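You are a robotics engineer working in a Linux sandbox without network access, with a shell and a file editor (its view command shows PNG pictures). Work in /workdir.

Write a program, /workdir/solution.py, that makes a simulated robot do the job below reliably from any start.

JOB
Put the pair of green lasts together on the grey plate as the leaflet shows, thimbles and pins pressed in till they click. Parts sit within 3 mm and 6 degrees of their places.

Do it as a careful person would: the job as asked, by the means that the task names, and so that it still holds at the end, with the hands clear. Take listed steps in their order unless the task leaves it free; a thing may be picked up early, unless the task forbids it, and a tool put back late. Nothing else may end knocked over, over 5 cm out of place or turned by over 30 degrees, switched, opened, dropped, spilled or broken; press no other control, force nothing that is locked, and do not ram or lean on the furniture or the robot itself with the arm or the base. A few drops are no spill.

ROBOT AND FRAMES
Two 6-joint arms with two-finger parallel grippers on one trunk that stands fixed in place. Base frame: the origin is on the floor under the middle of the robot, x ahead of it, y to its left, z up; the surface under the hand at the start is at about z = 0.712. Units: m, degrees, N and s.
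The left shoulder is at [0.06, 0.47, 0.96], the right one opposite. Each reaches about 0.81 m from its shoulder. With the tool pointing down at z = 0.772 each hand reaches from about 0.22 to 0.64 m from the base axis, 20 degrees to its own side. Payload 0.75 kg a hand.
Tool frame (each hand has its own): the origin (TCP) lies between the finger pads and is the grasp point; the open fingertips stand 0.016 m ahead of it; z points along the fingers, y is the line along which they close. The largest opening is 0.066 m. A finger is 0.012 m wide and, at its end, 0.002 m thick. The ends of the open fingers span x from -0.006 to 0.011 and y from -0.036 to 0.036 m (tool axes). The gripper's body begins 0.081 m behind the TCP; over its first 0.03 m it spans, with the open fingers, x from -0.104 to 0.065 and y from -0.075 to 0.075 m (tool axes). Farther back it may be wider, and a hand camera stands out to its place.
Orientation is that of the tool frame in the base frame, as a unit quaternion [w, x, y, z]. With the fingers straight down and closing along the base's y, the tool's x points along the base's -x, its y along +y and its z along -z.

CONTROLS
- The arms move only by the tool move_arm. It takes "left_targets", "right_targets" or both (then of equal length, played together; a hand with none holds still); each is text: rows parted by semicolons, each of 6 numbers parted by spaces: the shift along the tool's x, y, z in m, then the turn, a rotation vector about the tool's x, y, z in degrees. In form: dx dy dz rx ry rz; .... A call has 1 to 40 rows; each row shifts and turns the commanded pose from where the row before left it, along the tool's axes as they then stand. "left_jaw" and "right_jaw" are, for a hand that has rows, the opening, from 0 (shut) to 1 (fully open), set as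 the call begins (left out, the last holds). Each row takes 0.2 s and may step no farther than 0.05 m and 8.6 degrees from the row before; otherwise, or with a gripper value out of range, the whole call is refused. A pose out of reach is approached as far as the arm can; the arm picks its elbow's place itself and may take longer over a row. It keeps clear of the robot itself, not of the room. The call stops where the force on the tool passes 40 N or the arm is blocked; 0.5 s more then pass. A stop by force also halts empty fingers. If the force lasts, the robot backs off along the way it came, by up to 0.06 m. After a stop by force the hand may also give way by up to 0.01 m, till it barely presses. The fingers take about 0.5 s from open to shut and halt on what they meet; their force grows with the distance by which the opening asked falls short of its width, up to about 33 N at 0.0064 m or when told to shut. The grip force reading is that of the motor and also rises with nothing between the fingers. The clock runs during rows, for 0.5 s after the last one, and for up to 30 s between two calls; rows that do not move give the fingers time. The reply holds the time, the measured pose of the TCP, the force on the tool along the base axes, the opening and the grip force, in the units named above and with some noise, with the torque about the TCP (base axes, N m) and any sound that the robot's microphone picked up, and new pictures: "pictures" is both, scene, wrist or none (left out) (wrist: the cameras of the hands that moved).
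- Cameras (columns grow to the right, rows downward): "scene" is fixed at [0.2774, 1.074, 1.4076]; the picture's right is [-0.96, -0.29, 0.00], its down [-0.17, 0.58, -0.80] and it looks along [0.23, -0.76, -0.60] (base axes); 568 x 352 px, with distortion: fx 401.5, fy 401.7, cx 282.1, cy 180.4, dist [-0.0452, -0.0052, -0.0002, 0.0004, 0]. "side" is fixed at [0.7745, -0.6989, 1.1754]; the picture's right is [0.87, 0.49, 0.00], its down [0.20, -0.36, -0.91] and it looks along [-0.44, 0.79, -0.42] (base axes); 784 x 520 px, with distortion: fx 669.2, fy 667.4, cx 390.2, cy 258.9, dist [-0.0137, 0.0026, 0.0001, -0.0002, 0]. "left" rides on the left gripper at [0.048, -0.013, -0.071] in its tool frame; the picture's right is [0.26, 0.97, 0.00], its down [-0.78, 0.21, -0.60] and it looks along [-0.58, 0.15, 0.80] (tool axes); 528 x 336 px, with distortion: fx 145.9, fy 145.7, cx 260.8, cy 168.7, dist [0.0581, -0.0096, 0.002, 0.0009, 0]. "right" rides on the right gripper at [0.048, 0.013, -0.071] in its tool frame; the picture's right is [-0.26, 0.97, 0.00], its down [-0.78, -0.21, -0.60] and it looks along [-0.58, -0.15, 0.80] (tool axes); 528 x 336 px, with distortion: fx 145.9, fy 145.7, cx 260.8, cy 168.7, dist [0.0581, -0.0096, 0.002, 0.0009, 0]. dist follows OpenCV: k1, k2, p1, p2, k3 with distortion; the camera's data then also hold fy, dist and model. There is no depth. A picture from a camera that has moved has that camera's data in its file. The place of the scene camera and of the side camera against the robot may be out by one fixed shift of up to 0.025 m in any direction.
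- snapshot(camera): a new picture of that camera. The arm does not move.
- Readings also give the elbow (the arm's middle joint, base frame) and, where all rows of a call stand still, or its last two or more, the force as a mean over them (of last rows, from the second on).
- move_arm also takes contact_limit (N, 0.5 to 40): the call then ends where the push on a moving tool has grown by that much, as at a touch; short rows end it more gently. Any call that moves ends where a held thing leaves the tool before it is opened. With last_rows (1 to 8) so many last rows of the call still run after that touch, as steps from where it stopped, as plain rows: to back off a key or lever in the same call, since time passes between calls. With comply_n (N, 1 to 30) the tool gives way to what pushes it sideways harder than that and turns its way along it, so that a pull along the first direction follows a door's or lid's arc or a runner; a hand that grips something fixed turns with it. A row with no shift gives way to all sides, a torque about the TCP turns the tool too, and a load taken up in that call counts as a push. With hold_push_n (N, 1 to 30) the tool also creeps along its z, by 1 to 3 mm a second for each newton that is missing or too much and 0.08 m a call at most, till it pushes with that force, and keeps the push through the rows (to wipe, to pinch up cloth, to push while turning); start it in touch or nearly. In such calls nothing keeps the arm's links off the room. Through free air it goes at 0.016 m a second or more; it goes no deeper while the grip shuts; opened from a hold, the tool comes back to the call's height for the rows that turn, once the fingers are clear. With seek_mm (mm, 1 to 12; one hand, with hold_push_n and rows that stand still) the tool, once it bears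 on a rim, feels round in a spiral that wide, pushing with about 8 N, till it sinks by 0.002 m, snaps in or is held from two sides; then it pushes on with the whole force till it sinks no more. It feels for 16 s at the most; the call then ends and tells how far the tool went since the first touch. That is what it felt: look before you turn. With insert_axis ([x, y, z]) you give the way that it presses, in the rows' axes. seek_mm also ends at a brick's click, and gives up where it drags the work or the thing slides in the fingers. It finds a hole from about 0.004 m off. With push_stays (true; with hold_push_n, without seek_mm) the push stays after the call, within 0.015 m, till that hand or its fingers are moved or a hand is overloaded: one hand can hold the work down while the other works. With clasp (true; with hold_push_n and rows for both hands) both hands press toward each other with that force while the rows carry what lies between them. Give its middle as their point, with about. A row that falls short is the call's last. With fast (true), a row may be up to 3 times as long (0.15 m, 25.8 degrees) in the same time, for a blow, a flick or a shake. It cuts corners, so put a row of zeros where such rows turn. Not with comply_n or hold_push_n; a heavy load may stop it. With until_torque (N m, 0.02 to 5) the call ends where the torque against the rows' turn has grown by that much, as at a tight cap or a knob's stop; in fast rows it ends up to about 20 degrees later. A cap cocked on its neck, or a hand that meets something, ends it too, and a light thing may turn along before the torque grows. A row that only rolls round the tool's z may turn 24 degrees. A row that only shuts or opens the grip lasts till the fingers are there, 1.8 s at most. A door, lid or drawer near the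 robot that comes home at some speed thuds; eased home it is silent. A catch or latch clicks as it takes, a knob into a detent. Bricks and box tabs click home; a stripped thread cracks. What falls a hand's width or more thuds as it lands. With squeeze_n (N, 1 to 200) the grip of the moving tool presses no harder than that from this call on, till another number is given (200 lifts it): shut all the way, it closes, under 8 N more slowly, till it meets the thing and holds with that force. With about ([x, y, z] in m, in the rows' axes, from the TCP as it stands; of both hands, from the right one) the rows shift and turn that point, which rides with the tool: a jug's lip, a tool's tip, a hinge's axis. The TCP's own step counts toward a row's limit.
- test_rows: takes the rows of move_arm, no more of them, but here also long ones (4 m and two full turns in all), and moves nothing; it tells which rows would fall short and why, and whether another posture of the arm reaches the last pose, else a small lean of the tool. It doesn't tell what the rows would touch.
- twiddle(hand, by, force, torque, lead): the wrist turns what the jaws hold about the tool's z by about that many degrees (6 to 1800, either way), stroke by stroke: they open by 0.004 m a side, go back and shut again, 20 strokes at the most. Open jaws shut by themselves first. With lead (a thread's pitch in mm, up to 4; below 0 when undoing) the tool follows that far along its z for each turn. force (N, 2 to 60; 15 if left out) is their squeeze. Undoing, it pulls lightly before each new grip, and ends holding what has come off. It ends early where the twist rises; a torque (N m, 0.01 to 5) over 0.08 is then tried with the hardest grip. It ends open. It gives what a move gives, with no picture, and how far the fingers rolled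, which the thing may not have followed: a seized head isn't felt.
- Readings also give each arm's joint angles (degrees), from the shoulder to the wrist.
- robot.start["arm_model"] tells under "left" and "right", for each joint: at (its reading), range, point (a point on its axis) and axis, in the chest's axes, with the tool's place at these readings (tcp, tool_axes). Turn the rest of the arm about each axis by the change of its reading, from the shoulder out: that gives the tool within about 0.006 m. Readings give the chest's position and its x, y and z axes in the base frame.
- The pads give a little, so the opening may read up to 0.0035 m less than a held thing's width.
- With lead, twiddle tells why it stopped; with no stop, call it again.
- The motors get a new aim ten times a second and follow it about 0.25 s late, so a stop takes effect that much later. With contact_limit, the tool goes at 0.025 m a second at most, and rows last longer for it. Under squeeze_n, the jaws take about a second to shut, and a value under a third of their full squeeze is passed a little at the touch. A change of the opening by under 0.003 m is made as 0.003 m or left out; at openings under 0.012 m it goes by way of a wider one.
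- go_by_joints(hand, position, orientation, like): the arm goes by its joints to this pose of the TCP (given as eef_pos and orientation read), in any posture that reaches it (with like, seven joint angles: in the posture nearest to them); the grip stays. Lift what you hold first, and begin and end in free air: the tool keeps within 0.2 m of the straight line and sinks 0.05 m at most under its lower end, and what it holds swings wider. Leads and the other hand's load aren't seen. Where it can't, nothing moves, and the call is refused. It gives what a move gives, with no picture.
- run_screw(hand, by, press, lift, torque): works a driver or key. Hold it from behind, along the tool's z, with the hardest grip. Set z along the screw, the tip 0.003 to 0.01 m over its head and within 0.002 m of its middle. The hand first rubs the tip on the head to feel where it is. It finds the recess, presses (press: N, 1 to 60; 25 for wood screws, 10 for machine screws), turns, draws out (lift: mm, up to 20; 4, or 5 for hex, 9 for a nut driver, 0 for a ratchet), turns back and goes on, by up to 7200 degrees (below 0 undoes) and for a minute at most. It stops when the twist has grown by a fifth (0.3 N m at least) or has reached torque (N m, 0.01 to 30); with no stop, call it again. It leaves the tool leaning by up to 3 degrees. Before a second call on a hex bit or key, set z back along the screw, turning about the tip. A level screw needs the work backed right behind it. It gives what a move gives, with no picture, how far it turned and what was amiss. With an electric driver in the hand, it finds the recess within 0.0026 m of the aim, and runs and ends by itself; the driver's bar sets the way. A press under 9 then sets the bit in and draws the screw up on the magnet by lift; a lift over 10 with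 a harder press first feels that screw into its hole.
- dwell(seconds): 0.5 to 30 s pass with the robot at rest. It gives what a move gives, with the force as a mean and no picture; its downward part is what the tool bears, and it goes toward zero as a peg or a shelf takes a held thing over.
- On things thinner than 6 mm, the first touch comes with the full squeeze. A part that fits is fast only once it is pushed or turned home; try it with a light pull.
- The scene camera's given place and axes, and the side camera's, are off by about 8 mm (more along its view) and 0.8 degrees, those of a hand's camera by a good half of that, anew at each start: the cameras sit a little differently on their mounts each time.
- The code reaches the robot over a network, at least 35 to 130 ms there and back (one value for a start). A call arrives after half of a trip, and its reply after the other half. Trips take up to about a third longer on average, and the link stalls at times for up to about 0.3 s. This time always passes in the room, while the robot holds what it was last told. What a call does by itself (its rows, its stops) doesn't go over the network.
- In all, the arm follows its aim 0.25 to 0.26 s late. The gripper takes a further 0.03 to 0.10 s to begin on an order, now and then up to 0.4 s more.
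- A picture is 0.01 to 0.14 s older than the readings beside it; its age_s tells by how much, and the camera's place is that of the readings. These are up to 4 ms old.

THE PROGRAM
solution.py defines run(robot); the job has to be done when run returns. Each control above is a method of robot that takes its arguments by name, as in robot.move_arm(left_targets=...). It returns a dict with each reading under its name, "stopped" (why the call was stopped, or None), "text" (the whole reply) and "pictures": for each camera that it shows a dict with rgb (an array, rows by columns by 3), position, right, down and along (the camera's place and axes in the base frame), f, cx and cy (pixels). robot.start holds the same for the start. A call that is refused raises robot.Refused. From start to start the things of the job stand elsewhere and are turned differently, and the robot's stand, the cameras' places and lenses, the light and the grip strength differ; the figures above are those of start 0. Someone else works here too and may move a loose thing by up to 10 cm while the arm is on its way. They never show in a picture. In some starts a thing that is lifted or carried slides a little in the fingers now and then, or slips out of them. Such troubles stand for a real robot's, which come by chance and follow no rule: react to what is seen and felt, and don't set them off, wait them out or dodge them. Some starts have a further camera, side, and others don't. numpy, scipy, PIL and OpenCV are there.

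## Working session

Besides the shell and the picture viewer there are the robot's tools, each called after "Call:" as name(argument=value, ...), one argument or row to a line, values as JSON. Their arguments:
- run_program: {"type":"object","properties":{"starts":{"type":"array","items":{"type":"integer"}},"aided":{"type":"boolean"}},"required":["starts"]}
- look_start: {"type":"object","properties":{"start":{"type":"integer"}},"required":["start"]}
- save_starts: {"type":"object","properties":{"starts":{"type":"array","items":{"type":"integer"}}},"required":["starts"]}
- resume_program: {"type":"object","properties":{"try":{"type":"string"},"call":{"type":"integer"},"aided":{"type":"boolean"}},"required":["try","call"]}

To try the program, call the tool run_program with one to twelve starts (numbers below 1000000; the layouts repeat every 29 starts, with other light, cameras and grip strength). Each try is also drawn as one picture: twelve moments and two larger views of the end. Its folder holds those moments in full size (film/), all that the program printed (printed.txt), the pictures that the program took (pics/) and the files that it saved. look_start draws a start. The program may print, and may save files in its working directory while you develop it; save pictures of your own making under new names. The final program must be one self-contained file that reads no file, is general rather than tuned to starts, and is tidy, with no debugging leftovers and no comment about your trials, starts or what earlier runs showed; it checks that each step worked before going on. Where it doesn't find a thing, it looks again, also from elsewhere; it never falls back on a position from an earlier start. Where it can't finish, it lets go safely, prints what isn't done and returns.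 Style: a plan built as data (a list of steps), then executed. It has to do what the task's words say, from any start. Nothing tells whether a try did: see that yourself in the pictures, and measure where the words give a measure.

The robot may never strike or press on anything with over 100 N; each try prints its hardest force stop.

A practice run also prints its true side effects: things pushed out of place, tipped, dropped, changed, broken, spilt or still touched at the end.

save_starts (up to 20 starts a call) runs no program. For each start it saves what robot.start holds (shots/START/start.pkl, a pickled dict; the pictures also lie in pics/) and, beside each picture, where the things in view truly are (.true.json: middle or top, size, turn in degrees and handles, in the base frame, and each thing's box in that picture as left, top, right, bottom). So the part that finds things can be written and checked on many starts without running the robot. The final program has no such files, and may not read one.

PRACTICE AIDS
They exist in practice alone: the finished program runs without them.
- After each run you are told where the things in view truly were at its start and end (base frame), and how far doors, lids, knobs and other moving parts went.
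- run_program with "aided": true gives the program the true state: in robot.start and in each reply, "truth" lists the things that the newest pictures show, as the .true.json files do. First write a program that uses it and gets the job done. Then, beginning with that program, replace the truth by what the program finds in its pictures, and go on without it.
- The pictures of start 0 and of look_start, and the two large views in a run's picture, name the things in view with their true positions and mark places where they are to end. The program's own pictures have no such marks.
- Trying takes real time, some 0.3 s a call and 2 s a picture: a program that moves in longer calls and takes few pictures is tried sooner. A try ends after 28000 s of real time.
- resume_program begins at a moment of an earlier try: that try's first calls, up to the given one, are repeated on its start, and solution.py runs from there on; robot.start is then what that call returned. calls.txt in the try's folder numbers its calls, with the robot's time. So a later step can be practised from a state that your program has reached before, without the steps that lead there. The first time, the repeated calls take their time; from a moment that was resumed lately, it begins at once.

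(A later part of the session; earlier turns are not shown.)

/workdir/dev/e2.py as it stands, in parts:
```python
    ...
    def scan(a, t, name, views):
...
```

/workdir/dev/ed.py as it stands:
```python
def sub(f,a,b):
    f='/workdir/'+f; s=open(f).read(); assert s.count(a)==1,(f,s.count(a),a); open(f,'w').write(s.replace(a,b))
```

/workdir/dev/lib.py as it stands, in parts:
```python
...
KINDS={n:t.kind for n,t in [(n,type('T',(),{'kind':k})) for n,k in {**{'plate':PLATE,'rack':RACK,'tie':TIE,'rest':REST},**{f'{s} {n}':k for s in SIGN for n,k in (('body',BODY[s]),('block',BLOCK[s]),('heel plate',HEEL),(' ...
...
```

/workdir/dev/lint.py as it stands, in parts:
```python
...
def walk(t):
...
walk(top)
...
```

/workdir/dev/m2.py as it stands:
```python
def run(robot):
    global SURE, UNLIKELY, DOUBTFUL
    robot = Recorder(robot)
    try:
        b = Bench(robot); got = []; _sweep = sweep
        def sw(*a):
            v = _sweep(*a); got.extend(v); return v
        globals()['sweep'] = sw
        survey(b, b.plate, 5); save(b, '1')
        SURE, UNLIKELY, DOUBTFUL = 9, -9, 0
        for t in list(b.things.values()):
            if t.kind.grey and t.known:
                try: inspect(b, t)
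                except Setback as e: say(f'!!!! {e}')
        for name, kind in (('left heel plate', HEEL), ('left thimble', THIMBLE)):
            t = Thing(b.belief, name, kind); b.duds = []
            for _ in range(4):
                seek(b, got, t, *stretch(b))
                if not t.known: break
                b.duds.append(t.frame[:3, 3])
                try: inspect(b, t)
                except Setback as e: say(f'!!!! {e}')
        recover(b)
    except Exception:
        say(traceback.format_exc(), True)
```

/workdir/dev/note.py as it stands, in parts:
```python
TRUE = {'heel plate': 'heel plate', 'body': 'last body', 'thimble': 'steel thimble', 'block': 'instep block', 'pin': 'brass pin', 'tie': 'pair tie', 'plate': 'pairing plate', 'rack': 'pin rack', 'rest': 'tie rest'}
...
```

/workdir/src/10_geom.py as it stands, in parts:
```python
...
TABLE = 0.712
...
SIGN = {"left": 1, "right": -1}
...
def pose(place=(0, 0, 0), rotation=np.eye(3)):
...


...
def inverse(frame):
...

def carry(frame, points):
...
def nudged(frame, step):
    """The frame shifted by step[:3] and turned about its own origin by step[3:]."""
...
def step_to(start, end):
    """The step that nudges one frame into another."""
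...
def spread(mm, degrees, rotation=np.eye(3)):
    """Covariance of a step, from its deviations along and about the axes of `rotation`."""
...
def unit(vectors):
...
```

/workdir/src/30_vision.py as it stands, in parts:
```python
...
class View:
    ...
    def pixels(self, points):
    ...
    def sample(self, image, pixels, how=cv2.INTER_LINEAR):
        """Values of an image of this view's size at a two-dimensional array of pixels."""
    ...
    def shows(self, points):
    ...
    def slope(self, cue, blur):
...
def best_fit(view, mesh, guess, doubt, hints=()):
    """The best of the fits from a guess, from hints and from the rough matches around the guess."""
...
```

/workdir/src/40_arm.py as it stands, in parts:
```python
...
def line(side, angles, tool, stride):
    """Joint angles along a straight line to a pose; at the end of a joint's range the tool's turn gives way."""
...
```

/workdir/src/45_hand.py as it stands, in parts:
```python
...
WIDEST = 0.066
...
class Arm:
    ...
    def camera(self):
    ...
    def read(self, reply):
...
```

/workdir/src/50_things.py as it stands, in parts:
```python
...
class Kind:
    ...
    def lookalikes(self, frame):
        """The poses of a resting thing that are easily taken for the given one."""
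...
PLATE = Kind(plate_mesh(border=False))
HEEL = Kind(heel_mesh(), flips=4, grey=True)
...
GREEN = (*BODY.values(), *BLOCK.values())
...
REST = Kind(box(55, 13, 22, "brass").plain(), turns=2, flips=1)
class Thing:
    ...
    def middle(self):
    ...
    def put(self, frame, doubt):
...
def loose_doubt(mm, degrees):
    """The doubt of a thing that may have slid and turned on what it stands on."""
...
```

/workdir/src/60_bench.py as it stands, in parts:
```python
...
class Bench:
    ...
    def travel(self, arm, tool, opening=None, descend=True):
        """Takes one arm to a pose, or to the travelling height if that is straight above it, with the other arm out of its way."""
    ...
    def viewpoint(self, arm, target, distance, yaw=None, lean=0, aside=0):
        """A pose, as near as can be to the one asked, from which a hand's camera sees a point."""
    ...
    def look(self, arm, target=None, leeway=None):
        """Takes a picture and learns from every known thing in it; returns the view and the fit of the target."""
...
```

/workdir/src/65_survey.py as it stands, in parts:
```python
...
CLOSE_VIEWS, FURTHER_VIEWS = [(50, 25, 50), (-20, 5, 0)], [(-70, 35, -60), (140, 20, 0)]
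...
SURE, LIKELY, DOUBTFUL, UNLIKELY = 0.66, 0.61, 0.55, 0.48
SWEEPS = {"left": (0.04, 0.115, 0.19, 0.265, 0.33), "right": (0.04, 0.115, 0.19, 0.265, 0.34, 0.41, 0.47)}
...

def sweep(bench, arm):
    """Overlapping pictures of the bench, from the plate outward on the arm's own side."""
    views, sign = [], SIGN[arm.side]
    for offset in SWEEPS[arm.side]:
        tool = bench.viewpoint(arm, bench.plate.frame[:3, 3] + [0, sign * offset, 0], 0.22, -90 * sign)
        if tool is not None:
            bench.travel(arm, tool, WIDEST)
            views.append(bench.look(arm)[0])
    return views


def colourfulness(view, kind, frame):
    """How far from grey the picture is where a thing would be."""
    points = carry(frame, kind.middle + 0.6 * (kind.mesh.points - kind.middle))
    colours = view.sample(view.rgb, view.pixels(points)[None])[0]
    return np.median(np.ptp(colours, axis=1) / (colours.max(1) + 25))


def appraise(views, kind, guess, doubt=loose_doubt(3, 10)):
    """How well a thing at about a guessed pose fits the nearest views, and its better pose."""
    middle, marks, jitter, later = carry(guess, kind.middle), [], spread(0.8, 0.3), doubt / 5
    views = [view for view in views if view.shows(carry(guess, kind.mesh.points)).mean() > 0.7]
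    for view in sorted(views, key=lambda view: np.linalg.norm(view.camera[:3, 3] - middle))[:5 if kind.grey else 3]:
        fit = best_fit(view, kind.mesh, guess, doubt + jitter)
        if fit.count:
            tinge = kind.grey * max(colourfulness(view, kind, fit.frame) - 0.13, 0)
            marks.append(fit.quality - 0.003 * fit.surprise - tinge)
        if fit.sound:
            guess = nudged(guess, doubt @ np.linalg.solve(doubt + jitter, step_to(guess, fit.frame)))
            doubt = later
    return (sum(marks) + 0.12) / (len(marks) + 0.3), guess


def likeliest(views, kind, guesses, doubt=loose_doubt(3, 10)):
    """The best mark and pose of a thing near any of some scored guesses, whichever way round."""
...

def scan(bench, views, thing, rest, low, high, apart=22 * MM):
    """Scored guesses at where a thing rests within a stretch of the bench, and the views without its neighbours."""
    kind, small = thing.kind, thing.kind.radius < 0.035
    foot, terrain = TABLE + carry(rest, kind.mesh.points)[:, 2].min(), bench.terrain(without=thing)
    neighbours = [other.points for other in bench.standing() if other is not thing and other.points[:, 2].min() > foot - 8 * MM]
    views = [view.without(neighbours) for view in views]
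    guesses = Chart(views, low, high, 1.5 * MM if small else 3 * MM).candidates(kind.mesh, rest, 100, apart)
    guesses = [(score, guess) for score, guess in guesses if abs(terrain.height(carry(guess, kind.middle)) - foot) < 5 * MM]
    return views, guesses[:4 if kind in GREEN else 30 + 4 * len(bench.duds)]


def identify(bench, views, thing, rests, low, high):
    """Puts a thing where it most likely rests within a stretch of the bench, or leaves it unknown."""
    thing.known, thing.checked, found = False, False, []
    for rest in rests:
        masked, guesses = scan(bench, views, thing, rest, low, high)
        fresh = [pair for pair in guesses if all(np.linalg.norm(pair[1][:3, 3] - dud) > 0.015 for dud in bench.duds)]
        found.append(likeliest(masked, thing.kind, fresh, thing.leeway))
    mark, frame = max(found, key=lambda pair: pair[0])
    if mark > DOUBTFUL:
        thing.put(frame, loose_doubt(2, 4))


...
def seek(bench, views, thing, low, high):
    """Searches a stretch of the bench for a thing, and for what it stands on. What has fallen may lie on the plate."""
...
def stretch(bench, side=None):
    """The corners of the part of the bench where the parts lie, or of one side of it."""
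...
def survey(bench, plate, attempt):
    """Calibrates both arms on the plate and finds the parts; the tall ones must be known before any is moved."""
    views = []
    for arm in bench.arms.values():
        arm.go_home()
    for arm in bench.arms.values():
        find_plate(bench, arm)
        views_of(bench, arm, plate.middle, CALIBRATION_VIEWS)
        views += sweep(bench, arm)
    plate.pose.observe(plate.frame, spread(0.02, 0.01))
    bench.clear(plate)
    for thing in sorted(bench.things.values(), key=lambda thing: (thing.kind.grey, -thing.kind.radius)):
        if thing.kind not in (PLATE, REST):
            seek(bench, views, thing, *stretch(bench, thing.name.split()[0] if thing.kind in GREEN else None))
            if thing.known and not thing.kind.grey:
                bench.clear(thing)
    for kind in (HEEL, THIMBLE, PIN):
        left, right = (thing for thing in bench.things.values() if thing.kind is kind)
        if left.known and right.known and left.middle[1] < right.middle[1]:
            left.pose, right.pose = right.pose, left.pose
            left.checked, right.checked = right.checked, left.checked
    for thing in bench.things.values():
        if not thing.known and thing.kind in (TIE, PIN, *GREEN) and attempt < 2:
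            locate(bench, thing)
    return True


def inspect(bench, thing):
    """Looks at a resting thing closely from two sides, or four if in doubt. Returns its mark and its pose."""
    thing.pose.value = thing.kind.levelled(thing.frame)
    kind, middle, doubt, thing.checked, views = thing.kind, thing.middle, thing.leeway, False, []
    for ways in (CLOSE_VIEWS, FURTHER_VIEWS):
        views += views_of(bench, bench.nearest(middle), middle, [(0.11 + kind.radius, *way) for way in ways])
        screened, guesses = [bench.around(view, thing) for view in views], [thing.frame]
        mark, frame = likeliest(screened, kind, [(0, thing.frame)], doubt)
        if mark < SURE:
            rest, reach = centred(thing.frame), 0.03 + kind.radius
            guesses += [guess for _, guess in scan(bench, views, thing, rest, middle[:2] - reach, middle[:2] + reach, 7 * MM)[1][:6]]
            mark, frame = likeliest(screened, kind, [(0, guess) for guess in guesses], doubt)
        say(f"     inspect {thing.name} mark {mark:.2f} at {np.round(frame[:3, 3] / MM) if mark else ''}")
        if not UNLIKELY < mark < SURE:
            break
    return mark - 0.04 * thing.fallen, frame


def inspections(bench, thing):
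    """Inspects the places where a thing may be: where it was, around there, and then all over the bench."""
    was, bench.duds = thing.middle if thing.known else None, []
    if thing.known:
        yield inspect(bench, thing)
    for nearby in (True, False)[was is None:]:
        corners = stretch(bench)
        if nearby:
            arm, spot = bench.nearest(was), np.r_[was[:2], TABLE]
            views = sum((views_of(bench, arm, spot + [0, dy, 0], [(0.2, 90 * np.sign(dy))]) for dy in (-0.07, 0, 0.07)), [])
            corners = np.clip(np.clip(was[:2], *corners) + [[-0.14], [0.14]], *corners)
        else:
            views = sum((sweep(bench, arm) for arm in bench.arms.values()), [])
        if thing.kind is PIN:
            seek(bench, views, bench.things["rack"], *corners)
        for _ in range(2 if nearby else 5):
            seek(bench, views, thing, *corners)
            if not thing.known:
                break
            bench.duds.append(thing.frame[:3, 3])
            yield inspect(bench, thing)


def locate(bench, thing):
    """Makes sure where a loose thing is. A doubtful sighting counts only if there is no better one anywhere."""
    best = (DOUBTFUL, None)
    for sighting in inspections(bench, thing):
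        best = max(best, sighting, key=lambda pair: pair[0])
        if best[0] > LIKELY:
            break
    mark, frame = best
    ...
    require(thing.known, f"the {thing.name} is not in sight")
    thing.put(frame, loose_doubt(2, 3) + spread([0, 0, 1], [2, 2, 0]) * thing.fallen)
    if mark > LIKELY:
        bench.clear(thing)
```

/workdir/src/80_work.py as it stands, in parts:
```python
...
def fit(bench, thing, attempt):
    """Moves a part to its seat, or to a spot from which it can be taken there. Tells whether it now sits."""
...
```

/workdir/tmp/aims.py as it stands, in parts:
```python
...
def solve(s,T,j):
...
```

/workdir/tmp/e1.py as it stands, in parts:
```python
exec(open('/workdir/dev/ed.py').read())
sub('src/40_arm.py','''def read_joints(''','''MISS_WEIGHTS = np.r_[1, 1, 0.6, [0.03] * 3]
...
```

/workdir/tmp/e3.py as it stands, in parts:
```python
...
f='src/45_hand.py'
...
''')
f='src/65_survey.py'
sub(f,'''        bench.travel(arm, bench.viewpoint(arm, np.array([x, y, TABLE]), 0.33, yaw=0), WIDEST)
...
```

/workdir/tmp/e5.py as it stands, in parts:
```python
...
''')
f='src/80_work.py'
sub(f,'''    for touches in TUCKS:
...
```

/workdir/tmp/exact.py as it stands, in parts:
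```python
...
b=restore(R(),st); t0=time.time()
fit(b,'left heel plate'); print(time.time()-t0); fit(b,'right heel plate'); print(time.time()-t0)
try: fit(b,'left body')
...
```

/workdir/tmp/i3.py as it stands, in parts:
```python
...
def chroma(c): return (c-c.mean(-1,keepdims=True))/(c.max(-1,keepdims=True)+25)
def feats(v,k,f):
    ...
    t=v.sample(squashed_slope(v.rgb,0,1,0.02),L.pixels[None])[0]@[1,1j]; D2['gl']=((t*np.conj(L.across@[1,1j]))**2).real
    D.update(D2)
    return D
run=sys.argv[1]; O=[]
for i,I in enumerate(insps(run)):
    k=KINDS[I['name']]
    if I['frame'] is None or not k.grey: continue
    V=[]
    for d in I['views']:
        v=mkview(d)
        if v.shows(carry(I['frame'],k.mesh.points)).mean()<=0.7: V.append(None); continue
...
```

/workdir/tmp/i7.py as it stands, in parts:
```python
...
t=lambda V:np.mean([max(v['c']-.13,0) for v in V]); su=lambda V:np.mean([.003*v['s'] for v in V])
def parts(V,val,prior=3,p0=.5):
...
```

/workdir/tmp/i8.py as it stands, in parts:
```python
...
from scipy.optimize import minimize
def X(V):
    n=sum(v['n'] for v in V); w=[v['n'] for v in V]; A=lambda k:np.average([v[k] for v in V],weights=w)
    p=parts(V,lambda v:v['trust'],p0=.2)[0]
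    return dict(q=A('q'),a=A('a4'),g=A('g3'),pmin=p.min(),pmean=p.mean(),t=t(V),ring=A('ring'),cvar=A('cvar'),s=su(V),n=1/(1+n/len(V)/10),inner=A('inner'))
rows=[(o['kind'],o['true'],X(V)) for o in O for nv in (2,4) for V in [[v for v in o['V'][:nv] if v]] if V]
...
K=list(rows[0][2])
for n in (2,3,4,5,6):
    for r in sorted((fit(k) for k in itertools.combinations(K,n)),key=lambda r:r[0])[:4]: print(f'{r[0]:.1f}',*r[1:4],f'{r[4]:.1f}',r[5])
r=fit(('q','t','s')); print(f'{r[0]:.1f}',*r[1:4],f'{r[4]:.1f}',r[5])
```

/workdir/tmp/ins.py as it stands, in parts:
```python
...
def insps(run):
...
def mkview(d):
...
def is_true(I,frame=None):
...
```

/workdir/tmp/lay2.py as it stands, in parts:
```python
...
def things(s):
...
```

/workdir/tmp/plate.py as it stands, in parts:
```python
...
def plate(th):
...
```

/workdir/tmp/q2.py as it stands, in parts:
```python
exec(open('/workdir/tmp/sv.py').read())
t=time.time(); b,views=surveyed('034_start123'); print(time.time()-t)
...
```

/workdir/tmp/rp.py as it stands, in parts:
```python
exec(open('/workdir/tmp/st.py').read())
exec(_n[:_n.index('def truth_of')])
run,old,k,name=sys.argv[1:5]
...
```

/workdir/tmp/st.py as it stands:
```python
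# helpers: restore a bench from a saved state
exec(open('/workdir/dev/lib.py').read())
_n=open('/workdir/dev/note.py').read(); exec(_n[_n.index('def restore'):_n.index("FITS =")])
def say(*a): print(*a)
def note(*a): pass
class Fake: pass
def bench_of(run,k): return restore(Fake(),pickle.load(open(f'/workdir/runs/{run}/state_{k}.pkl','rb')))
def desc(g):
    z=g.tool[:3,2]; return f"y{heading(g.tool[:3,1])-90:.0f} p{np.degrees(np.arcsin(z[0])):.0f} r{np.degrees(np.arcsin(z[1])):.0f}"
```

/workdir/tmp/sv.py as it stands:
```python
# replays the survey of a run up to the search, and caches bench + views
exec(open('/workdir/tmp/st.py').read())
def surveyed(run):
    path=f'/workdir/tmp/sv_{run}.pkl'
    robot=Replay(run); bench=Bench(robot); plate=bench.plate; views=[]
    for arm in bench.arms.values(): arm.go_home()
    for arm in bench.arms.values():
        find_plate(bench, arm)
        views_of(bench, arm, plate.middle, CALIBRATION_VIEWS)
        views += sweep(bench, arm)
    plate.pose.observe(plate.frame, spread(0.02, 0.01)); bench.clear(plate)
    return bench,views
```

```bash
cd /workdir; python3 - <<'E'
s=open('/workdir/tmp/i3.py').read()
s=s.replace("    D.update(D2)\n","""    D.update(D2)
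    D['u']=2*((unit(v.sample(v.slope(0,1),L.pixels[None])[0])*L.across).sum(1)**2).mean()-1
    D['u7']=2*((unit(v.sample(v.slope(0,.7),L.pixels[None])[0])*L.across).sum(1)**2).mean()-1
    sl=v.sample(v.slope(0,.7),L.pixels+np.array([-1,0,1])[:,None,None]*L.across); D['u3']=2*(((sl*L.across).sum(2)**2).sum(0)/((sl**2).sum((0,2))+1e-9)).mean()-1
    sl=v.sample(v.slope(0,1),L.pixels+np.array([-1,0,1])[:,None,None]*L.across); D['u31']=2*(((sl*L.across).sum(2)**2).sum(0)/((sl**2).sum((0,2))+1e-9)).mean()-1
    points=carry(f.frame,k.middle+0.6*(k.mesh.points-k.middle)); col=v.sample(v.rgb,v.pixels(points)[None])[0]; D['cv2']=chroma(col).std(0).mean(); D['cv3']=(np.ptp(col,axis=1)/(col.max(1)+25)).std()
    col=v.sample(v.rgb,(L.pixels-2*L.across)[None])[0]; D['cv4']=chroma(col).std(0).mean(); D['cv5']=(np.ptp(col,axis=1)/(col.max(1)+25)).std(); D['c5']=(np.ptp(col,axis=1)/(col.max(1)+25)).mean()
    D['c6']=np.maximum(np.ptp(col,axis=1)/(col.max(1)+25)-0.2,0).mean()
""")
open('/workdir/tmp/i3.py','w').write(s)
s=open('/workdir/tmp/i8.py').read()
a=s.index('def X'); b=s.index('rows=')
s=s[:a]+'''def X(V):
    A=lambda k:np.mean([v[k] for v in V]); P=lambda k:np.mean([parts([v],lambda v:v['trust'],k,.2)[0].mean() for v in V])
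    return dict(**{k:A(k) for k in 'q a4 u u7 u3 u31 cvar cv2 cv3 cv4 cv5 c5 c6 s'.split()},p1=P(1),p2=P(2),t=t(V),qn=np.mean([v['q']*v['n']/(v['n']+10) for v in V]))
'''+s[b:].replace('(2,3,4,5,6)','(2,3,4)').replace('[:4]: print','[:9]: print')
open('/workdir/tmp/i8.py','w').write(s)
E
ls runs | grep -E '^03[789]' | OMP_NUM_THREADS=1 xargs -P2 -n1 python3 tmp/i3.py; cd tmp; python3 i8.py
```

```text
17.4 ('u3', 'p2') [11.86 34.56] [-0.45 -0.44 -0.02  0.57] 5.0 [ 0.31 -0.33 -0.48 -0.84]
17.4 ('u', 'p2') [11.72 34.74] [-0.71  0.33  0.37  0.38] 5.2 [ 0.18 -0.34 -0.46 -1.13]
17.5 ('a4', 'p2') [10.96 34.22] [-0.31 -0.29 -0.23  0.08] 5.1 [ 0.5  -0.08 -0.52 -0.88]
17.7 ('u31', 'p2') [11.68 35.03] [-0.46 -0.31 -0.    0.65] 5.0 [ 0.42 -0.4  -0.48 -0.84]
17.8 ('u7', 'p2') [11.26 34.38] [-0.87  0.21  0.23  0.31] 5.1 [ 0.57 -0.29 -0.39 -1.28]
18.3 ('u3', 'p1') [12.16 30.09] [-0.59 -0.29  0.07  0.31] 5.0 [ 0.91 -0.26 -0.35 -0.91]
18.3 ('p2', 'qn') [26.39 25.94] [-0.66 -0.55  0.59  0.86] 5.3 [ 0.99  0.25 -0.79 -0.99]
18.4 ('a4', 'p1') [11.25 29.72] [-0.44 -0.19 -0.16 -0.15] 5.1 [ 1.09  0.   -0.39 -0.95]
18.5 ('u', 'p1') [11.91 30.15] [-0.87  0.06  0.08  0.22] 5.2 [ 0.79 -0.2  -0.4  -0.95]
13.5 ('u3', 'p2', 't') [ 14.79  28.5  -21.38] [-0.01  0.13  0.42  1.14] 5.9 [-0.8  -1.04 -1.33 -1.35]
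13.7 ('u3', 'c5', 'p2') [ 12.67 -19.09  30.84] [-0.46  0.05  0.83  1.25] 6.1 [-0.21 -0.92 -1.32 -1.54]
13.7 ('u3', 'p1', 't') [ 15.47  24.36 -22.38] [-0.2   0.04  0.6   1.21] 5.8 [-0.38 -1.09 -1.42 -1.55]
13.7 ('u31', 'p2', 't') [ 14.68  29.09 -21.49] [0.07 0.08 0.57 1.15] 5.8 [-0.7  -1.07 -1.24 -1.4 ]
13.8 ('u31', 'c5', 'p2') [ 12.65 -19.41  31.21] [-0.4   0.01  0.97  1.25] 6.2 [-0.36 -0.86 -1.36 -1.68]
13.8 ('a4', 'p2', 't') [ 13.77  27.85 -21.02] [-0.57  0.32  0.6   0.89] 5.7 [-0.45 -0.55 -1.06 -1.21]
14.0 ('u31', 'p1', 't') [ 15.38  24.86 -22.56] [-0.11 -0.01  0.76  1.15] 5.6 [-0.27 -1.13 -1.33 -1.62]
14.0 ('u3', 'c6', 'p2') [ 13.45 -54.98  30.04] [0.15 0.16 0.18 0.76] 5.5 [-0.39 -1.13 -1.39 -1.41]
14.0 ('u', 'p2', 't') [ 14.02  29.67 -19.22] [-0.23 -0.21  0.64  1.28] 5.9 [-0.76 -1.24 -1.44 -1.55]
11.3 ('u3', 'p2', 't', 'qn') [ 11.74  21.04 -21.1   15.95] [-0.19  0.1   1.06  1.28] 6.2 [-0.71 -0.95 -1.23 -1.32]
11.4 ('u31', 'p2', 't', 'qn') [ 11.58  21.25 -21.24  16.21] [-0.13  0.06  1.19  1.22] 6.1 [-0.64 -0.98 -1.15 -1.47]
11.4 ('u', 'cvar', 'p2', 'qn') [  9.79 -94.05  21.97  18.67] [0.16 0.97 1.18 1.28] 6.1 [-0.87 -0.98 -1.1  -1.52]
11.5 ('u3', 'p1', 't', 'qn') [ 12.1   17.78 -21.88  16.08] [-0.34  0.04  1.2   1.2 ] 6.2 [-0.41 -1.1  -1.27 -1.28]
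11.5 ('u3', 'c5', 'p1', 'p2') [ 12.36 -19.32  15.4   19.03] [-0.61  0.1   1.06  1.33] 6.7 [-0.22 -0.46 -1.31 -1.75]
11.5 ('u31', 'c5', 'p1', 'p2') [ 12.4  -19.66  15.51  19.22] [-0.54  0.06  1.2   1.44] 6.8 [-0.17 -0.6  -1.35 -1.89]
11.5 ('u31', 'p1', 't', 'qn') [ 11.94  17.94 -22.06  16.38] [-0.28 -0.    1.15  1.34] 6.1 [-0.33 -1.12 -1.2  -1.44]
11.5 ('u', 'cvar', 'p1', 'qn') [  9.86 -99.55  18.76  19.12] [0.14 1.11 1.16 1.19] 6.1 [-0.77 -0.97 -0.99 -1.53]
11.6 ('u3', 'p1', 'p2', 't') [ 14.31  14.5   17.62 -20.77] [-0.13  0.16  0.61  1.18] 6.2 [-0.08 -1.01 -1.41 -1.47]
31.7 ('q', 't', 's') [ 31.43 -31.49  -0.32] [-3.15 -1.99 -0.75 -0.48] 4.2 [ 1.22  0.64  0.06 -0.47]
```

```bash
cd /workdir; python3 - <<'E'
exec(open('/workdir/dev/ed.py').read())
sub('src/65_survey.py','''def colourfulness(view, kind, frame):
    """How far from grey the picture is where a thing would be."""
    points = carry(frame, kind.middle + 0.6 * (kind.mesh.points - kind.middle))
    colours = view.sample(view.rgb, view.pixels(points)[None])[0]
    return np.median(np.ptp(colours, axis=1) / (colours.max(1) + 25))
''','''def steel_mark(view, kind, fit):
    """A stricter mark for things of no telling colour: each corner must show, on edges that run its way, and look grey."""
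    corners = (carry(inverse(fit.frame), fit.line.points) > kind.middle) @ [1, 2, 4]
    shown = (np.bincount(corners, fit.trust, 8) + 0.4) / (np.bincount(corners, minlength=8) + 2)
    crossing = (unit(view.sample(view.slope(0, 1), fit.line.pixels[None])[0]) * fit.line.across).sum(1)
    inside = carry(fit.frame, kind.middle + 0.6 * (kind.mesh.points - kind.middle))
    colours = view.sample(view.rgb, view.pixels(inside)[None])[0]
    tinge = max(np.median(np.ptp(colours, axis=1) / (colours.max(1) + 25)) - 0.13, 0)
    return 0.8 * shown.mean() + 0.76 * (crossing ** 2).mean() - 0.4 * tinge - 0.35
''')
sub('src/65_survey.py','''            tinge = kind.grey * max(colourfulness(view, kind, fit.frame) - 0.13, 0)
            marks.append(fit.quality - 0.003 * fit.surprise - tinge)
''','''            lies_bare = kind.grey and middle[2] < TABLE + 0.03
            marks.append((steel_mark(view, kind, fit) if lies_bare else fit.quality) - 0.003 * fit.surprise)
''')
E
grep -n "def unit" -A3 src/10_geom.py
cat > tmp/i9.py <<'E'
exec(open('/workdir/tmp/ins.py').read())
run=sys.argv[1]
for i,I in enumerate(insps(run)):
    k=KINDS[I['name']]
    if I['frame'] is None or not k.grey: continue
    V=[mkview(d) for d in I['views']]; tr=is_true(I)
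    if (run,i)==('039_start169',2): tr=True; V=V[:3]
    if run=='037_start135' and tr: del V[2]
    print(run,i,'H' if k is HEEL else 'T',int(tr),*[f"{likeliest(V[:n],k,[(0,I['frame'])])[0]:.3f}" for n in (2,4)])
E
ls runs | grep -E '^03[789]' | OMP_NUM_THREADS=1 xargs -P2 -n1 python3 tmp/i9.py > tmp/i9.txt; for k in "H 1" "T 1"; do for c in 5 6; do echo "$k $c: $(grep " $k " tmp/i9.txt | cut -d' ' -f$c | sort -n | tr '\n' ' ')"; done; done;  for k in "H 0" "T 0"; do for c in 5 6; do echo "$k $c: $(grep " $k " tmp/i9.txt | cut -d' ' -f$c | sort -rn | head -12| tr '\n' ' ')"; done; done
```

```text
78:def unit(vectors):
79-    return vectors / (np.linalg.norm(vectors, axis=-1, keepdims=True) + 1e-15)
80-
81-
H 1 5: 0.400 0.558 0.601 0.631 0.636 0.653 0.657 0.670 0.673 0.686 0.691 0.697 0.699 0.703 0.705 0.712 0.725 0.729 0.731 0.737 0.740 0.748 0.750 0.752 0.755 0.755 0.769 0.787 
H 1 6: 0.400 0.593 0.631 0.631 0.644 0.654 0.666 0.678 0.686 0.707 0.709 0.716 0.722 0.723 0.727 0.731 0.735 0.746 0.749 0.751 0.757 0.760 0.765 0.772 0.772 0.773 0.776 0.802 
T 1 5: 0.594 0.610 0.619 0.644 0.650 0.658 0.662 0.683 0.685 0.687 0.702 0.703 0.737 0.746 0.753 0.754 0.756 0.759 0.761 0.766 0.767 0.770 0.781 0.787 
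T 1 6: 0.610 0.642 0.647 0.661 0.672 0.675 0.679 0.685 0.696 0.698 0.705 0.708 0.717 0.722 0.725 0.728 0.737 0.741 0.743 0.757 0.760 0.773 0.783 0.797 
H 0 5: 0.552 0.540 0.532 0.524 0.503 0.495 0.494 0.492 0.485 0.484 0.482 0.472 
H 0 6: 0.522 0.521 0.518 0.494 0.485 0.482 0.480 0.474 0.472 0.467 0.465 0.464 
T 0 5: 0.568 0.566 0.551 0.543 0.508 0.500 0.499 0.494 0.491 0.488 0.481 0.478 
T 0 6: 0.543 0.537 0.510 0.495 0.491 0.489 0.484 0.482 0.479 0.477 0.475 0.475 
```

```bash
cd /workdir; cat > tmp/s1.py <<'E'
exec(open('/workdir/tmp/sv.py').read())
exec(_n[:_n.index('def truth_of')])
run=sys.argv[1]; bench,views=surveyed(run); T=things(int(run.split('start')[1]))
new=steel_mark
def old(view,kind,fit):
    inside = carry(fit.frame, kind.middle + 0.6 * (kind.mesh.points - kind.middle)); colours = view.sample(view.rgb, view.pixels(inside)[None])[0]
    return fit.quality-max(np.median(np.ptp(colours, axis=1) / (colours.max(1) + 25)) - 0.13, 0)
for thing in sorted(bench.things.values(), key=lambda thing: (thing.kind.grey, -thing.kind.radius)):
    if thing.kind not in (PLATE, REST) and not thing.kind.grey:
        seek(bench, views, thing, *stretch(bench, thing.name.split()[0] if thing.kind in GREEN else None))
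for name in ('left heel plate','left thimble'):
    t=bench.things[name]; key=next(v for k, v in TRUE.items() if name.endswith(k)); C=[np.array(x['centre']) for x in T if x['name'].endswith(key)]
    masked,guesses=scan(bench,views,t,t.kind.lies,*stretch(bench)); s=f'{run} {name[5:9]}'
    for steel_mark in (old,new):
        R=[likeliest(masked,t.kind,[g],t.leeway) for g in guesses]; d=np.array([[np.linalg.norm((carry(f,t.kind.middle)-c)[:2]) for c in C] for m,f in R]); M=np.array([m for m,f in R])
        s+=f" | true {np.sort([M[d[:,j]<.015].max(initial=0) for j in range(len(C))])[[0,-1]]} false {np.sort(M[d.min(1)>.03])[:-3:-1]}"
    print(s,flush=True)
    if name=='left heel plate':
        for n in ('left heel plate','right heel plate'): seek(bench,views,bench.things[n],*stretch(bench))
E
time (ls runs | grep -E '^039' | OMP_NUM_THREADS=1 timeout 570 xargs -P2 -n1 python3 tmp/s1.py)
```

```text
039_start147 heel | true [0.82 0.98] false [0.7  0.67] | true [0.87 0.92] false [0.65 0.65]
039_start145 heel | true [0.98 1.23] false [0.72 0.67] | true [0.91 1.14] false [0.7  0.64]
039_start147 thim | true [0.66 1.06] false [0.69 0.68] | true [0.58 0.95] false [0.66 0.62]
039_start145 thim | true [0.8  1.04] false [0.73 0.71] | true [0.7  0.98] false [0.74 0.67]
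039_start152 heel | true [1.2  1.22] false [0.72 0.66] | true [1.07 1.17] false [0.66 0.65]
039_start150 heel | true [0.84 1.2 ] false [0.62 0.61] | true [0.81 1.16] false [0.65 0.6 ]
039_start152 thim | true [0.94 1.11] false [0.74 0.73] | true [0.85 0.98] false [0.73 0.7 ]
039_start150 thim | true [0.73 0.99] false [0.76 0.65] | true [0.64 0.92] false [0.68 0.68]
039_start154 heel | true [1.2  1.22] false [0.67 0.66] | true [1.12 1.16] false [0.65 0.61]
039_start157 heel | true [1.03 1.16] false [0.65 0.63] | true [1.   1.11] false [0.67 0.65]
039_start154 thim | true [1.06 1.09] false [0.75 0.68] | true [0.99 1.  ] false [0.69 0.61]
039_start157 thim | true [0.95 1.01] false [0.76 0.7 ] | true [0.87 1.  ] false [0.7 0.7]
039_start160 heel | true [0.93 1.24] false [0.65 0.64] | true [0.86 1.24] false [0.61 0.61]
039_start162 heel | true [0.85 0.9 ] false [0.7  0.69] | true [0.74 0.9 ] false [0.67 0.62]
039_start160 thim | true [0.89 0.93] false [0.69 0.69] | true [0.79 0.82] false [0.67 0.63]
039_start162 thim | true [0.85 0.96] false [0.75 0.72] | true [0.76 0.9 ] false [0.67 0.65]
039_start164 heel | true [1.   1.25] false [0.8  0.71] | true [0.87 1.17] false [0.75 0.7 ]
039_start166 heel | true [0.71 1.17] false [0.66 0.65] | true [0.67 1.08] false [0.62 0.61]
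039_start164 thim | true [0.93 1.1 ] false [0.8  0.74] | true [0.82 1.01] false [0.76 0.73]
039_start166 thim | true [0.76 0.9 ] false [0.69 0.69] | true [0.65 0.76] false [0.67 0.67]
039_start169 heel | true [0.86 1.17] false [0.72 0.72] | true [0.8  1.16] false [0.74 0.74]
039_start172 heel | true [0.88 1.04] false [0.73 0.7 ] | true [0.9  0.96] false [0.7  0.66]
039_start169 thim | true [0.76 0.85] false [0.7  0.61] | true [0.67 0.81] false [0.67 0.65]
039_start172 thim | true [0.95 0.97] false [0.76 0.67] | true [0.78 0.87] false [0.68 0.67]
real	7m45.521s
user	14m52.092s
sys	0m15.819s
```

```bash
cd /workdir; python3 - <<'E'
exec(open('/workdir/dev/ed.py').read())
f='src/65_survey.py'
s=open(f).read(); a=s.index('def sweep'); b=s.index('def scan')
s=s[:a]+'''def sweep(bench, arm, ahead=0.0):
    """Overlapping pictures of the bench, in a row from the plate outward on the arm's own side."""
    views, sign = [], SIGN[arm.side]
    for offset in SWEEPS[arm.side]:
        tool = bench.viewpoint(arm, bench.plate.frame[:3, 3] + [ahead, sign * offset, 0], 0.22, -90 * sign)
        if tool is not None:
            bench.travel(arm, tool, WIDEST)
            views.append(bench.look(arm)[0])
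    return views


def tinge(view, kind, frame):
    """How far the picture is too colourful where a thing would be, if that is a grey one."""
    points = carry(frame, kind.middle + 0.6 * (kind.mesh.points - kind.middle))
    colours = view.sample(view.rgb, view.pixels(points)[None])[0]
    return kind.grey * max(np.median(np.ptp(colours, axis=1) / (colours.max(1) + 25)) - 0.13, 0)


def plain_mark(view, kind, fit):
    return fit.quality - tinge(view, kind, fit.frame)


def strict_mark(view, kind, fit):
    """For close views of things of no telling colour: each corner has to show, on edges that run its way."""
    corners = (carry(inverse(fit.frame), fit.line.points) > kind.middle) @ [1, 2, 4]
    shown = (np.bincount(corners, fit.trust, 8) + 0.4) / (np.bincount(corners, minlength=8) + 2)
    crossing = (unit(view.sample(view.slope(0, 1), fit.line.pixels[None])[0]) * fit.line.across).sum(1)
    return 0.8 * shown.mean() + 0.76 * (crossing ** 2).mean() - 0.4 * tinge(view, kind, fit.frame) - 0.35


def appraise(views, kind, guess, doubt=loose_doubt(3, 10), judge=plain_mark):
    """How well a thing at about a guessed pose fits the nearest views, and its better pose."""
    middle, marks, jitter, later = carry(guess, kind.middle), [], spread(0.8, 0.3), doubt / 5
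    views = [view for view in views if view.shows(carry(guess, kind.mesh.points)).mean() > 0.7]
    for view in sorted(views, key=lambda view: np.linalg.norm(view.camera[:3, 3] - middle))[:5 if kind.grey else 3]:
        fit = best_fit(view, kind.mesh, guess, doubt + jitter)
        if fit.count:
            marks.append(judge(view, kind, fit) - 0.003 * fit.surprise)
        if fit.sound:
            guess = nudged(guess, doubt @ np.linalg.solve(doubt + jitter, step_to(guess, fit.frame)))
            doubt = later
    return (sum(marks) + 0.12) / (len(marks) + 0.3), guess


def likeliest(views, kind, guesses, doubt=loose_doubt(3, 10), judge=plain_mark):
    """The best mark and pose of a thing near any of some scored guesses, whichever way round."""
    found = [(mark + 0.7 * score, frame) for score, guess in guesses
             for mark, frame in (appraise(views, kind, lookalike, doubt, judge) for lookalike in kind.lookalikes(guess))]
    return max(found + [(0, None)], key=lambda pair: pair[0])


'''+s[b:]
open(f,'w').write(s)
sub(f,"for dud in bench.duds)]","for dud, _ in bench.duds)]")
sub(f,'''    for ways in (CLOSE_VIEWS, FURTHER_VIEWS):
''','''    judge = strict_mark if kind.grey and middle[2] < TABLE + 0.03 else plain_mark
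    for ways in (CLOSE_VIEWS, FURTHER_VIEWS):
''')
sub(f,"[(0, thing.frame)], doubt)","[(0, thing.frame)], doubt, judge)")
sub(f,"for guess in guesses], doubt)","for guess in guesses], doubt, judge)")
sub(f,'''    was, bench.duds = thing.middle if thing.known else None, []
''','''    was, bench.duds = thing.middle if thing.known else None, [dud for dud in bench.duds if dud[1] < UNLIKELY]
''')
sub(f,"sum((sweep(bench, arm) for arm in bench.arms.values()), [])","sum((sweep(bench, arm, ahead) for arm in bench.arms.values() for ahead in (-0.06, 0.06)), [])")
sub(f,'''            bench.duds.append(thing.frame[:3, 3])
            yield inspect(bench, thing)
''','''            place, sighting = thing.frame[:3, 3], inspect(bench, thing)
            bench.duds.append((place, sighting[0]))
            yield sighting
''')
sub(f,'''def locate(bench, thing):
    """Makes sure where a loose thing is. A doubtful sighting counts only if there is no better one anywhere."""
    best = (DOUBTFUL, None)
''','''def locate(bench, thing, attempt):
    """Makes sure where a loose thing is. A doubtful sighting counts only if there is no better one anywhere."""
    best = (DOUBTFUL - 0.006 * attempt, None)
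''')
sub(f,'''    thing.put(frame, loose_doubt(2, 3) + spread([0, 0, 1], [2, 2, 0]) * thing.fallen)
''','''    thing.put(frame, loose_doubt(2, 3) + spread([0, 0, 1], [2, 2, 0]) * thing.fallen)
    bench.duds = []
''')
sub(f,"            locate(bench, thing)","            locate(bench, thing, attempt)")
sub('src/80_work.py',"locate(bench, thing)","locate(bench, thing, attempt)")
E
python3 dev/lint.py; cat src/70_plan.py; cat src/00_head.py
```

```text
unused ['_', 'block_hooks', 'opening', 'os', 'restore', 'run', 'sys', 'time', 'top', 'work']
unread attribute trust
unread attribute share
unread attribute line
longest line 296


# ---------------------------------------------------------------- seats and grasps

class Seat:
    """Where a part belongs, and how it goes in; all heights count from its final place, in mm.

    It first meets its seat with the point `tip` at the height `entry`, is pushed in with up to `force`, and is
    let go at the height `release`. Till it is near its entry it keeps `aside` of its place. It counts as fitted
    within `limits` at its point `datum`: sideways and upward in mm, tilted and turned in degrees.
    """

    def __init__(self, bases, local, limits=None, tip=(0, 0, 0), entry=0.0, release=0.0, force=5.0, aside=(0, 0, 0), datum=(0, 0, 0)):
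        self.bases, self.local, self.limits, self.force = bases, local, limits, force
        self.entry, self.release = entry * MM, release * MM
        self.tip, self.aside, self.datum = np.array([tip, aside, datum]) * MM

    def frame(self, bench):
        frames = [bench.things[name].frame for name in self.bases] or [np.eye(4)]
        if len(frames) == 2:
            left, right = (frame[:3, 3] for frame in frames)
            frames = [pose((left + right) / 2, about("z", heading(left - right)))]
        return frames[0] @ self.local

    def error(self, bench, thing, point=np.zeros(3)):
        """The step from a point of a thing to the nearest of the poses in which it sits."""
        return step_to(thing.frame @ pose(point), thing.kind.aligned(self.frame(bench), thing.frame) @ pose(point))


SEATS = {"tie": Seat(["left thimble", "right thimble"], at(z=16), (3, 3, 3, 5), (0, 0, -22), entry=22, force=10)}
for hand, sense in SIGN.items():
    SEATS.update({
        f"{hand} heel plate": Seat(["plate"], at(-50.4, 43.3 * sense, POCKET_FLOOR), (4, 4, 12, 10), entry=2.7),
        f"{hand} body": Seat(["plate"], at(0, 42 * sense, PLATE_TOP), (2.6, 2.5, 2.4, 4), (-25, 0, 0), entry=11, force=10),
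        f"{hand} thimble": Seat([f"{hand} body"], at(BORE[0], BORE[1] * sense, CROWN - 13), (3.5, 27, 12, 180), (0, 0, -16),
                                entry=29, release=20.5),
        f"{hand} block": Seat([f"{hand} body"], at(0.2, 0, STEP), (2.8, 3, 8, 7), (DOWEL[0], DOWEL[1] * sense, 0),
                              entry=8.5, force=6, aside=(4, 0, 0), datum=(PIN_HOLE[0], PIN_HOLE[1] * sense, CROWN - STEP)),
        f"{hand} pin": Seat([f"{hand} block"], at(PIN_HOLE[0], PIN_HOLE[1] * sense, CROWN - STEP), (3.5, 38, 12, 180), (0, 0, -44),
                            entry=44, release=27, force=4.5)})
FLUSH = (2.2, 0.45, 3.6, 4.5)


class Grasp:
    """A way to hold a part: where the fingertips are on it, how wide it is there, and how the tool stands, in mm and degrees.

    With a positive pitch the camera rises. The part may turn by `play` out of the plane of the jaws.
    For a `low` grasp the fingertips go down till they touch what the part stands on.
    """

    def __init__(self, point, width, yaw, pitch, roll=0, cost=0.0, play=0.7, depth=0.0, spare=14, low=False, squeeze=200):
        rotation = about("z", yaw) @ DOWN @ about("y", pitch) @ about("x", roll)
        self.pad = FINGERTIP - UP * depth * MM
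        self.tool = pose(np.array(point) * MM - rotation @ self.pad, rotation)
        self.width, self.cost, self.play, self.low, self.squeeze = width * MM, cost, play, low, squeeze
        self.opening = min(self.width + spare * MM, WIDEST)
        self.hand = hand_points(self.opening)


def grasps(point, width, pitches, rolls=(0,), yaws=(0, 180), **more):
    """Grasps from both ends at all the leans given, the upright ones preferred."""
    return [Grasp(point, width, yaw, pitch, roll, abs(pitch) / 25 + abs(roll) / 6, **more)
            for yaw in yaws for pitch in pitches for roll in rolls]


def slanting_grasps(point, width):
    """Grasps of a lying round part; the cheap ones still serve when it stands."""
    costs = {55: 0, 62: 0.4, 47: 0.4, 70: 1.2, -55: 1.5, -65: 2} | dict.fromkeys((80, 90, 105, 120, 135, -80, -100, -120), 3)
    return [Grasp(point, width, 0, pitch, cost=cost + (depth < 2) * 1.5, depth=depth, spare=11)
            for depth in (2.2, 0.8) for pitch, cost in costs.items()]


def corner(yaw, pitch):
    """Where a leaning fingertip is lowest, in mm from its middle."""
    edge = (about("z", yaw) @ DOWN @ about("y", pitch))[:, 0]
    return -4.85 * np.sign(edge[2]) * edge * np.r_[[min(abs(pitch) / 25, 1)] * 2, 1]


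def block_grasps(sense):
    """A block is slippery and narrows upward, so the lower corners of the fingertips take it gently at its very foot."""
    return [Grasp([-16, 1.2 * sense, 0.8 + abs(roll) / 2] - corner(yaw, pitch), 45, yaw, pitch, roll, abs(pitch) / 20 + abs(roll) / 2,
                  play=4, spare=12, low=True, squeeze=13)
            for yaw, pitch, roll in itertools.product((0, 180), range(-40, 41, 5), (0, 3, -3))]


def crown_grasps(sense):
    """Grasps by which a body can be lifted out of a tight place, or set up again if it lies on its side."""
    return [Grasp((-43.5, 1.3 * sense, 52), 42, yaw, pitch, cost=7 + abs(pitch) / 50, play=4, depth=5, spare=16, squeeze=20)
            for yaw, pitch in itertools.product((90, 270), (0, 20, -20, 42, -42, 50, -50, 60, -60, -68, -75))]


def block_hooks(sense):
    """The corner of the shut fingertips in a block's pin hole, by which it can be drawn out of a tight place."""
    return [Grasp([PIN_HOLE[0], PIN_HOLE[1] * sense, CROWN - STEP - 1.5] - corner(yaw, pitch), 0, yaw, pitch, cost=40 / spare, spare=spare, low=True)
            for yaw, pitch, spare in itertools.product(range(0, 360, 15), (28, -28, 40, -40), (55, 25))]


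LEANS = (0, 10, -10, 20, -20, 30, -30)
GRASPS = {
    HEEL: grasps((-0.15, 0, 5.2), 25.1, LEANS, play=4)
    + [Grasp((-0.15, y, 5.2 + abs(pitch) / 25), 4.6, yaw, pitch, cost=0.8 + abs(pitch) / 25, play=8)
       for y in (-10.2, 10.2) for yaw in range(0, 360, 45) for pitch in (0, 15, -15, 30, -30, -42)],
    THIMBLE: slanting_grasps((0, 0, 0), 11.3)
    + [Grasp((0, 0, 0), 32, 0, 0, roll, cost=2, play=4, depth=2.5, spare=12) for roll in (94.7, -94.7, 85.3, -85.3)],
    PIN: [Grasp((0, 0, 7), 12.3, 0, pitch, cost=abs(pitch + 20) / 25 + (pitch > 0) - 2, depth=3.5)
          for pitch in (0, -10, -20, -30, -40, -48, -55, 20, 35, 50)] + slanting_grasps((0, 0, 6), 12.3),
    TIE: grasps((0, 0, 7), 15.5, LEANS + (40, -40), (0, 6, -6), depth=3.5)}
for hand, sense in SIGN.items():
    GRASPS[BODY[hand]] = grasps((-10, 1.5 * sense, 15), 52, LEANS, (0, 6, -6, 12, -12), play=3, depth=2) + crown_grasps(sense)
    GRASPS[BLOCK[hand]] = block_grasps(sense)
HOOKS = {BLOCK[hand]: block_hooks(sense) for hand, sense in SIGN.items()}
PRESSES = {kind: [Grasp((0, 0, top), 0, 0, pitch, cost=abs(pitch) / 10, spare=opening) for pitch in LEANS]
           for kind, top, opening in ((THIMBLE, 16, 7), (PIN, 15, 0))}
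TUCKS = [grasps((0, 0, PLATE_TOP - POCKET_FLOOR + 0.5), 25, LEANS, yaws=(90, 270), spare=19),
         grasps((9.5, 0, PLATE_TOP - POCKET_FLOOR + 0.5), 33, LEANS, spare=19)]


def strain(side, tool, hand, terrain, rise):
    """How awkward a pose is for an arm; endless if it is out of reach or the hand would touch something."""
    joints = joints_for(side, tool, 4)
    if joints is None or joints_for(side, shifted(tool, UP * rise), 0) is None:
        return np.inf
    points, tips = carry(tool, hand), hand[:, 2] > -0.005
    if overhung(points, SLAB_BOTTOM - 0.035, 5 * MM):
        return np.inf
    if overhung(points):
        points, tips = np.r_[points, points + AHEAD * overhung(points) + UP * 0.015], np.r_[tips, tips]
    if terrain.gaps(points[tips], terrain.near).min() < 0.5 * MM or terrain.gaps(points[~tips], terrain.close).min() < 1.5 * MM:
        return np.inf
    crowding = np.interp(terrain.gaps(points[~tips], terrain.wide).min(), [-0.04, -0.005, 0.012], [5, 1.5, 0])
    limits = np.array([(50 - joints[2]) / 12, (34 - joints[4]) / 12, (abs(joints[5]) - 150) / 20])
    return crowding + np.maximum(limits, 0).sum() + abs(joints[5]) / 600 + abs(joints[2] - 90) / 120


def stance(side, kind, frame, held, hand, terrain, rise=0.05):
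    """The least strain in holding a thing at a pose, and the tool's pose that gives it."""
    tools = [frame @ spin @ held for spin in kind.spins]
    return min(((strain(side, tool, hand, terrain, rise), tool) for tool in tools), key=lambda pair: pair[0])


def ways(kind, frame, terrain, choices, rise=0.05):
    """The strain of each choice of arm and grasp that can hold a thing at a pose."""
    strains = {(side, grasp): stance(side, kind, frame, grasp.tool, grasp.hand, terrain, rise)[0] for side, grasp in choices}
    return {choice: value for choice, value in strains.items() if value < np.inf}


def cheapest(starts, ends):
    both = [(starts[choice] + ends[choice] + choice[1].cost, choice) for choice in starts if choice in ends]
    return min(both, key=lambda pair: pair[0], default=(np.inf, None))


def free_spots(bench, kind, terrain):
    """Poses at which a thing can be set down between the other things, as far forward as any of them has lain."""
    outside = terrain.outside(np.r_[bench.cleared, np.minimum(bench.cleared, [bench.cleared[:, 0].min(), 9, 9])])
    (x0, y0), (x1, y1) = stretch(bench)
    for x, y, yaw in itertools.product(np.arange(x0, x1, 0.025), np.arange(y0, y1, 0.025), range(0, 360, 30)):
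        frame = flat(x, y, yaw) @ kind.lies
        cells = tuple(terrain.cells(carry(frame, kind.mesh.points[::2])).T)
        if outside[cells].max() == 0 and terrain.wide[cells].max() < TABLE + MM:
            yield frame


def slides(thing, terrain):
    """Poses to which a thing can be drawn straight over the bench."""
    for length, toward in itertools.product((0.035, 0.06, 0.085), range(0, 360, 30)):
        path = [shifted(thing.frame, about("z", toward) @ AHEAD * part) for part in np.linspace(0, length, 6)]
        clashes = [(terrain.gaps(carry(frame, thing.kind.mesh.points), terrain.close) < -3 * MM).sum() for frame in path]
        if max(clashes) == clashes[0] and clashes[-1] == 0:
            yield path[-1]


def choose(bench, thing, seat):
    """The arm, grasp and seat for a thing's next move: its own seat, or a spot on the way where it can be taken anew."""
    kind, terrain, goal = thing.kind, bench.terrain(without=thing), seat.frame(bench)
    choices, spots = list(itertools.product(SIGN, GRASPS[kind])), []
    starts = ways(kind, thing.frame, terrain, choices)
    ends = ways(kind, shifted(goal, UP * seat.release), terrain, choices, seat.entry - seat.release + 0.02)
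    cost, choice = cheapest(starts, ends)
    if not starts:
        starts, spots = ways(kind, thing.frame, terrain, itertools.product(SIGN, HOOKS.get(kind, []))), slides(thing, terrain)
        ends = {choice: ends.get(choice, 4) for choice in choices}
    elif cost > 4 and kind.lies is not None:
        halfway = (thing.frame[:2, 3] + 2 * goal[:2, 3]) / 3 - [0.05, 0]
        spots = sorted(free_spots(bench, kind, terrain), key=lambda spot: np.linalg.norm(spot[:2, 3] - halfway))
    for count, spot in enumerate(spots):
        there, first = cheapest(starts, ways(kind, spot, terrain, starts))
        onward = cheapest(ways(kind, spot, terrain, ends), ends)[0] if first else np.inf
        if 2 + there / 2 + onward < cost:
            cost, choice, seat = 2 + there / 2 + onward, first, Seat([], spot)
        if cost < 3.5 + count / 60:
            break
    require(choice, f"there is no way to move the {thing.name}")
    thing.cost = cost
    return bench.arms[choice[0]], choice[1], seat


def choose_touch(bench, thing, frame, touches):
    """The arm, the way and the tool's pose for touching a thing at a pose."""
    terrain = bench.terrain(without=thing)
    strains = ways(thing.kind, frame, terrain, itertools.product(SIGN, touches), 0.04)
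    require(strains, f"no hand can get at the {thing.name}")
    side, touch = min(strains, key=lambda choice: strains[choice] + 2 * choice[1].cost)
    return bench.arms[side], touch, stance(side, thing.kind, frame, touch.tool, touch.hand, terrain, 0.04)[1]
"""Assembles a pair of two-part shoe lasts on their pairing plate.

The hand cameras find every part by its outline. One filter keeps the poses of all parts and the
calibration of both arms, so that each part is brought to its seat as seen in the same picture.
The job itself is the list PLAN at the end.
"""
import contextlib
import copy
import itertools
```

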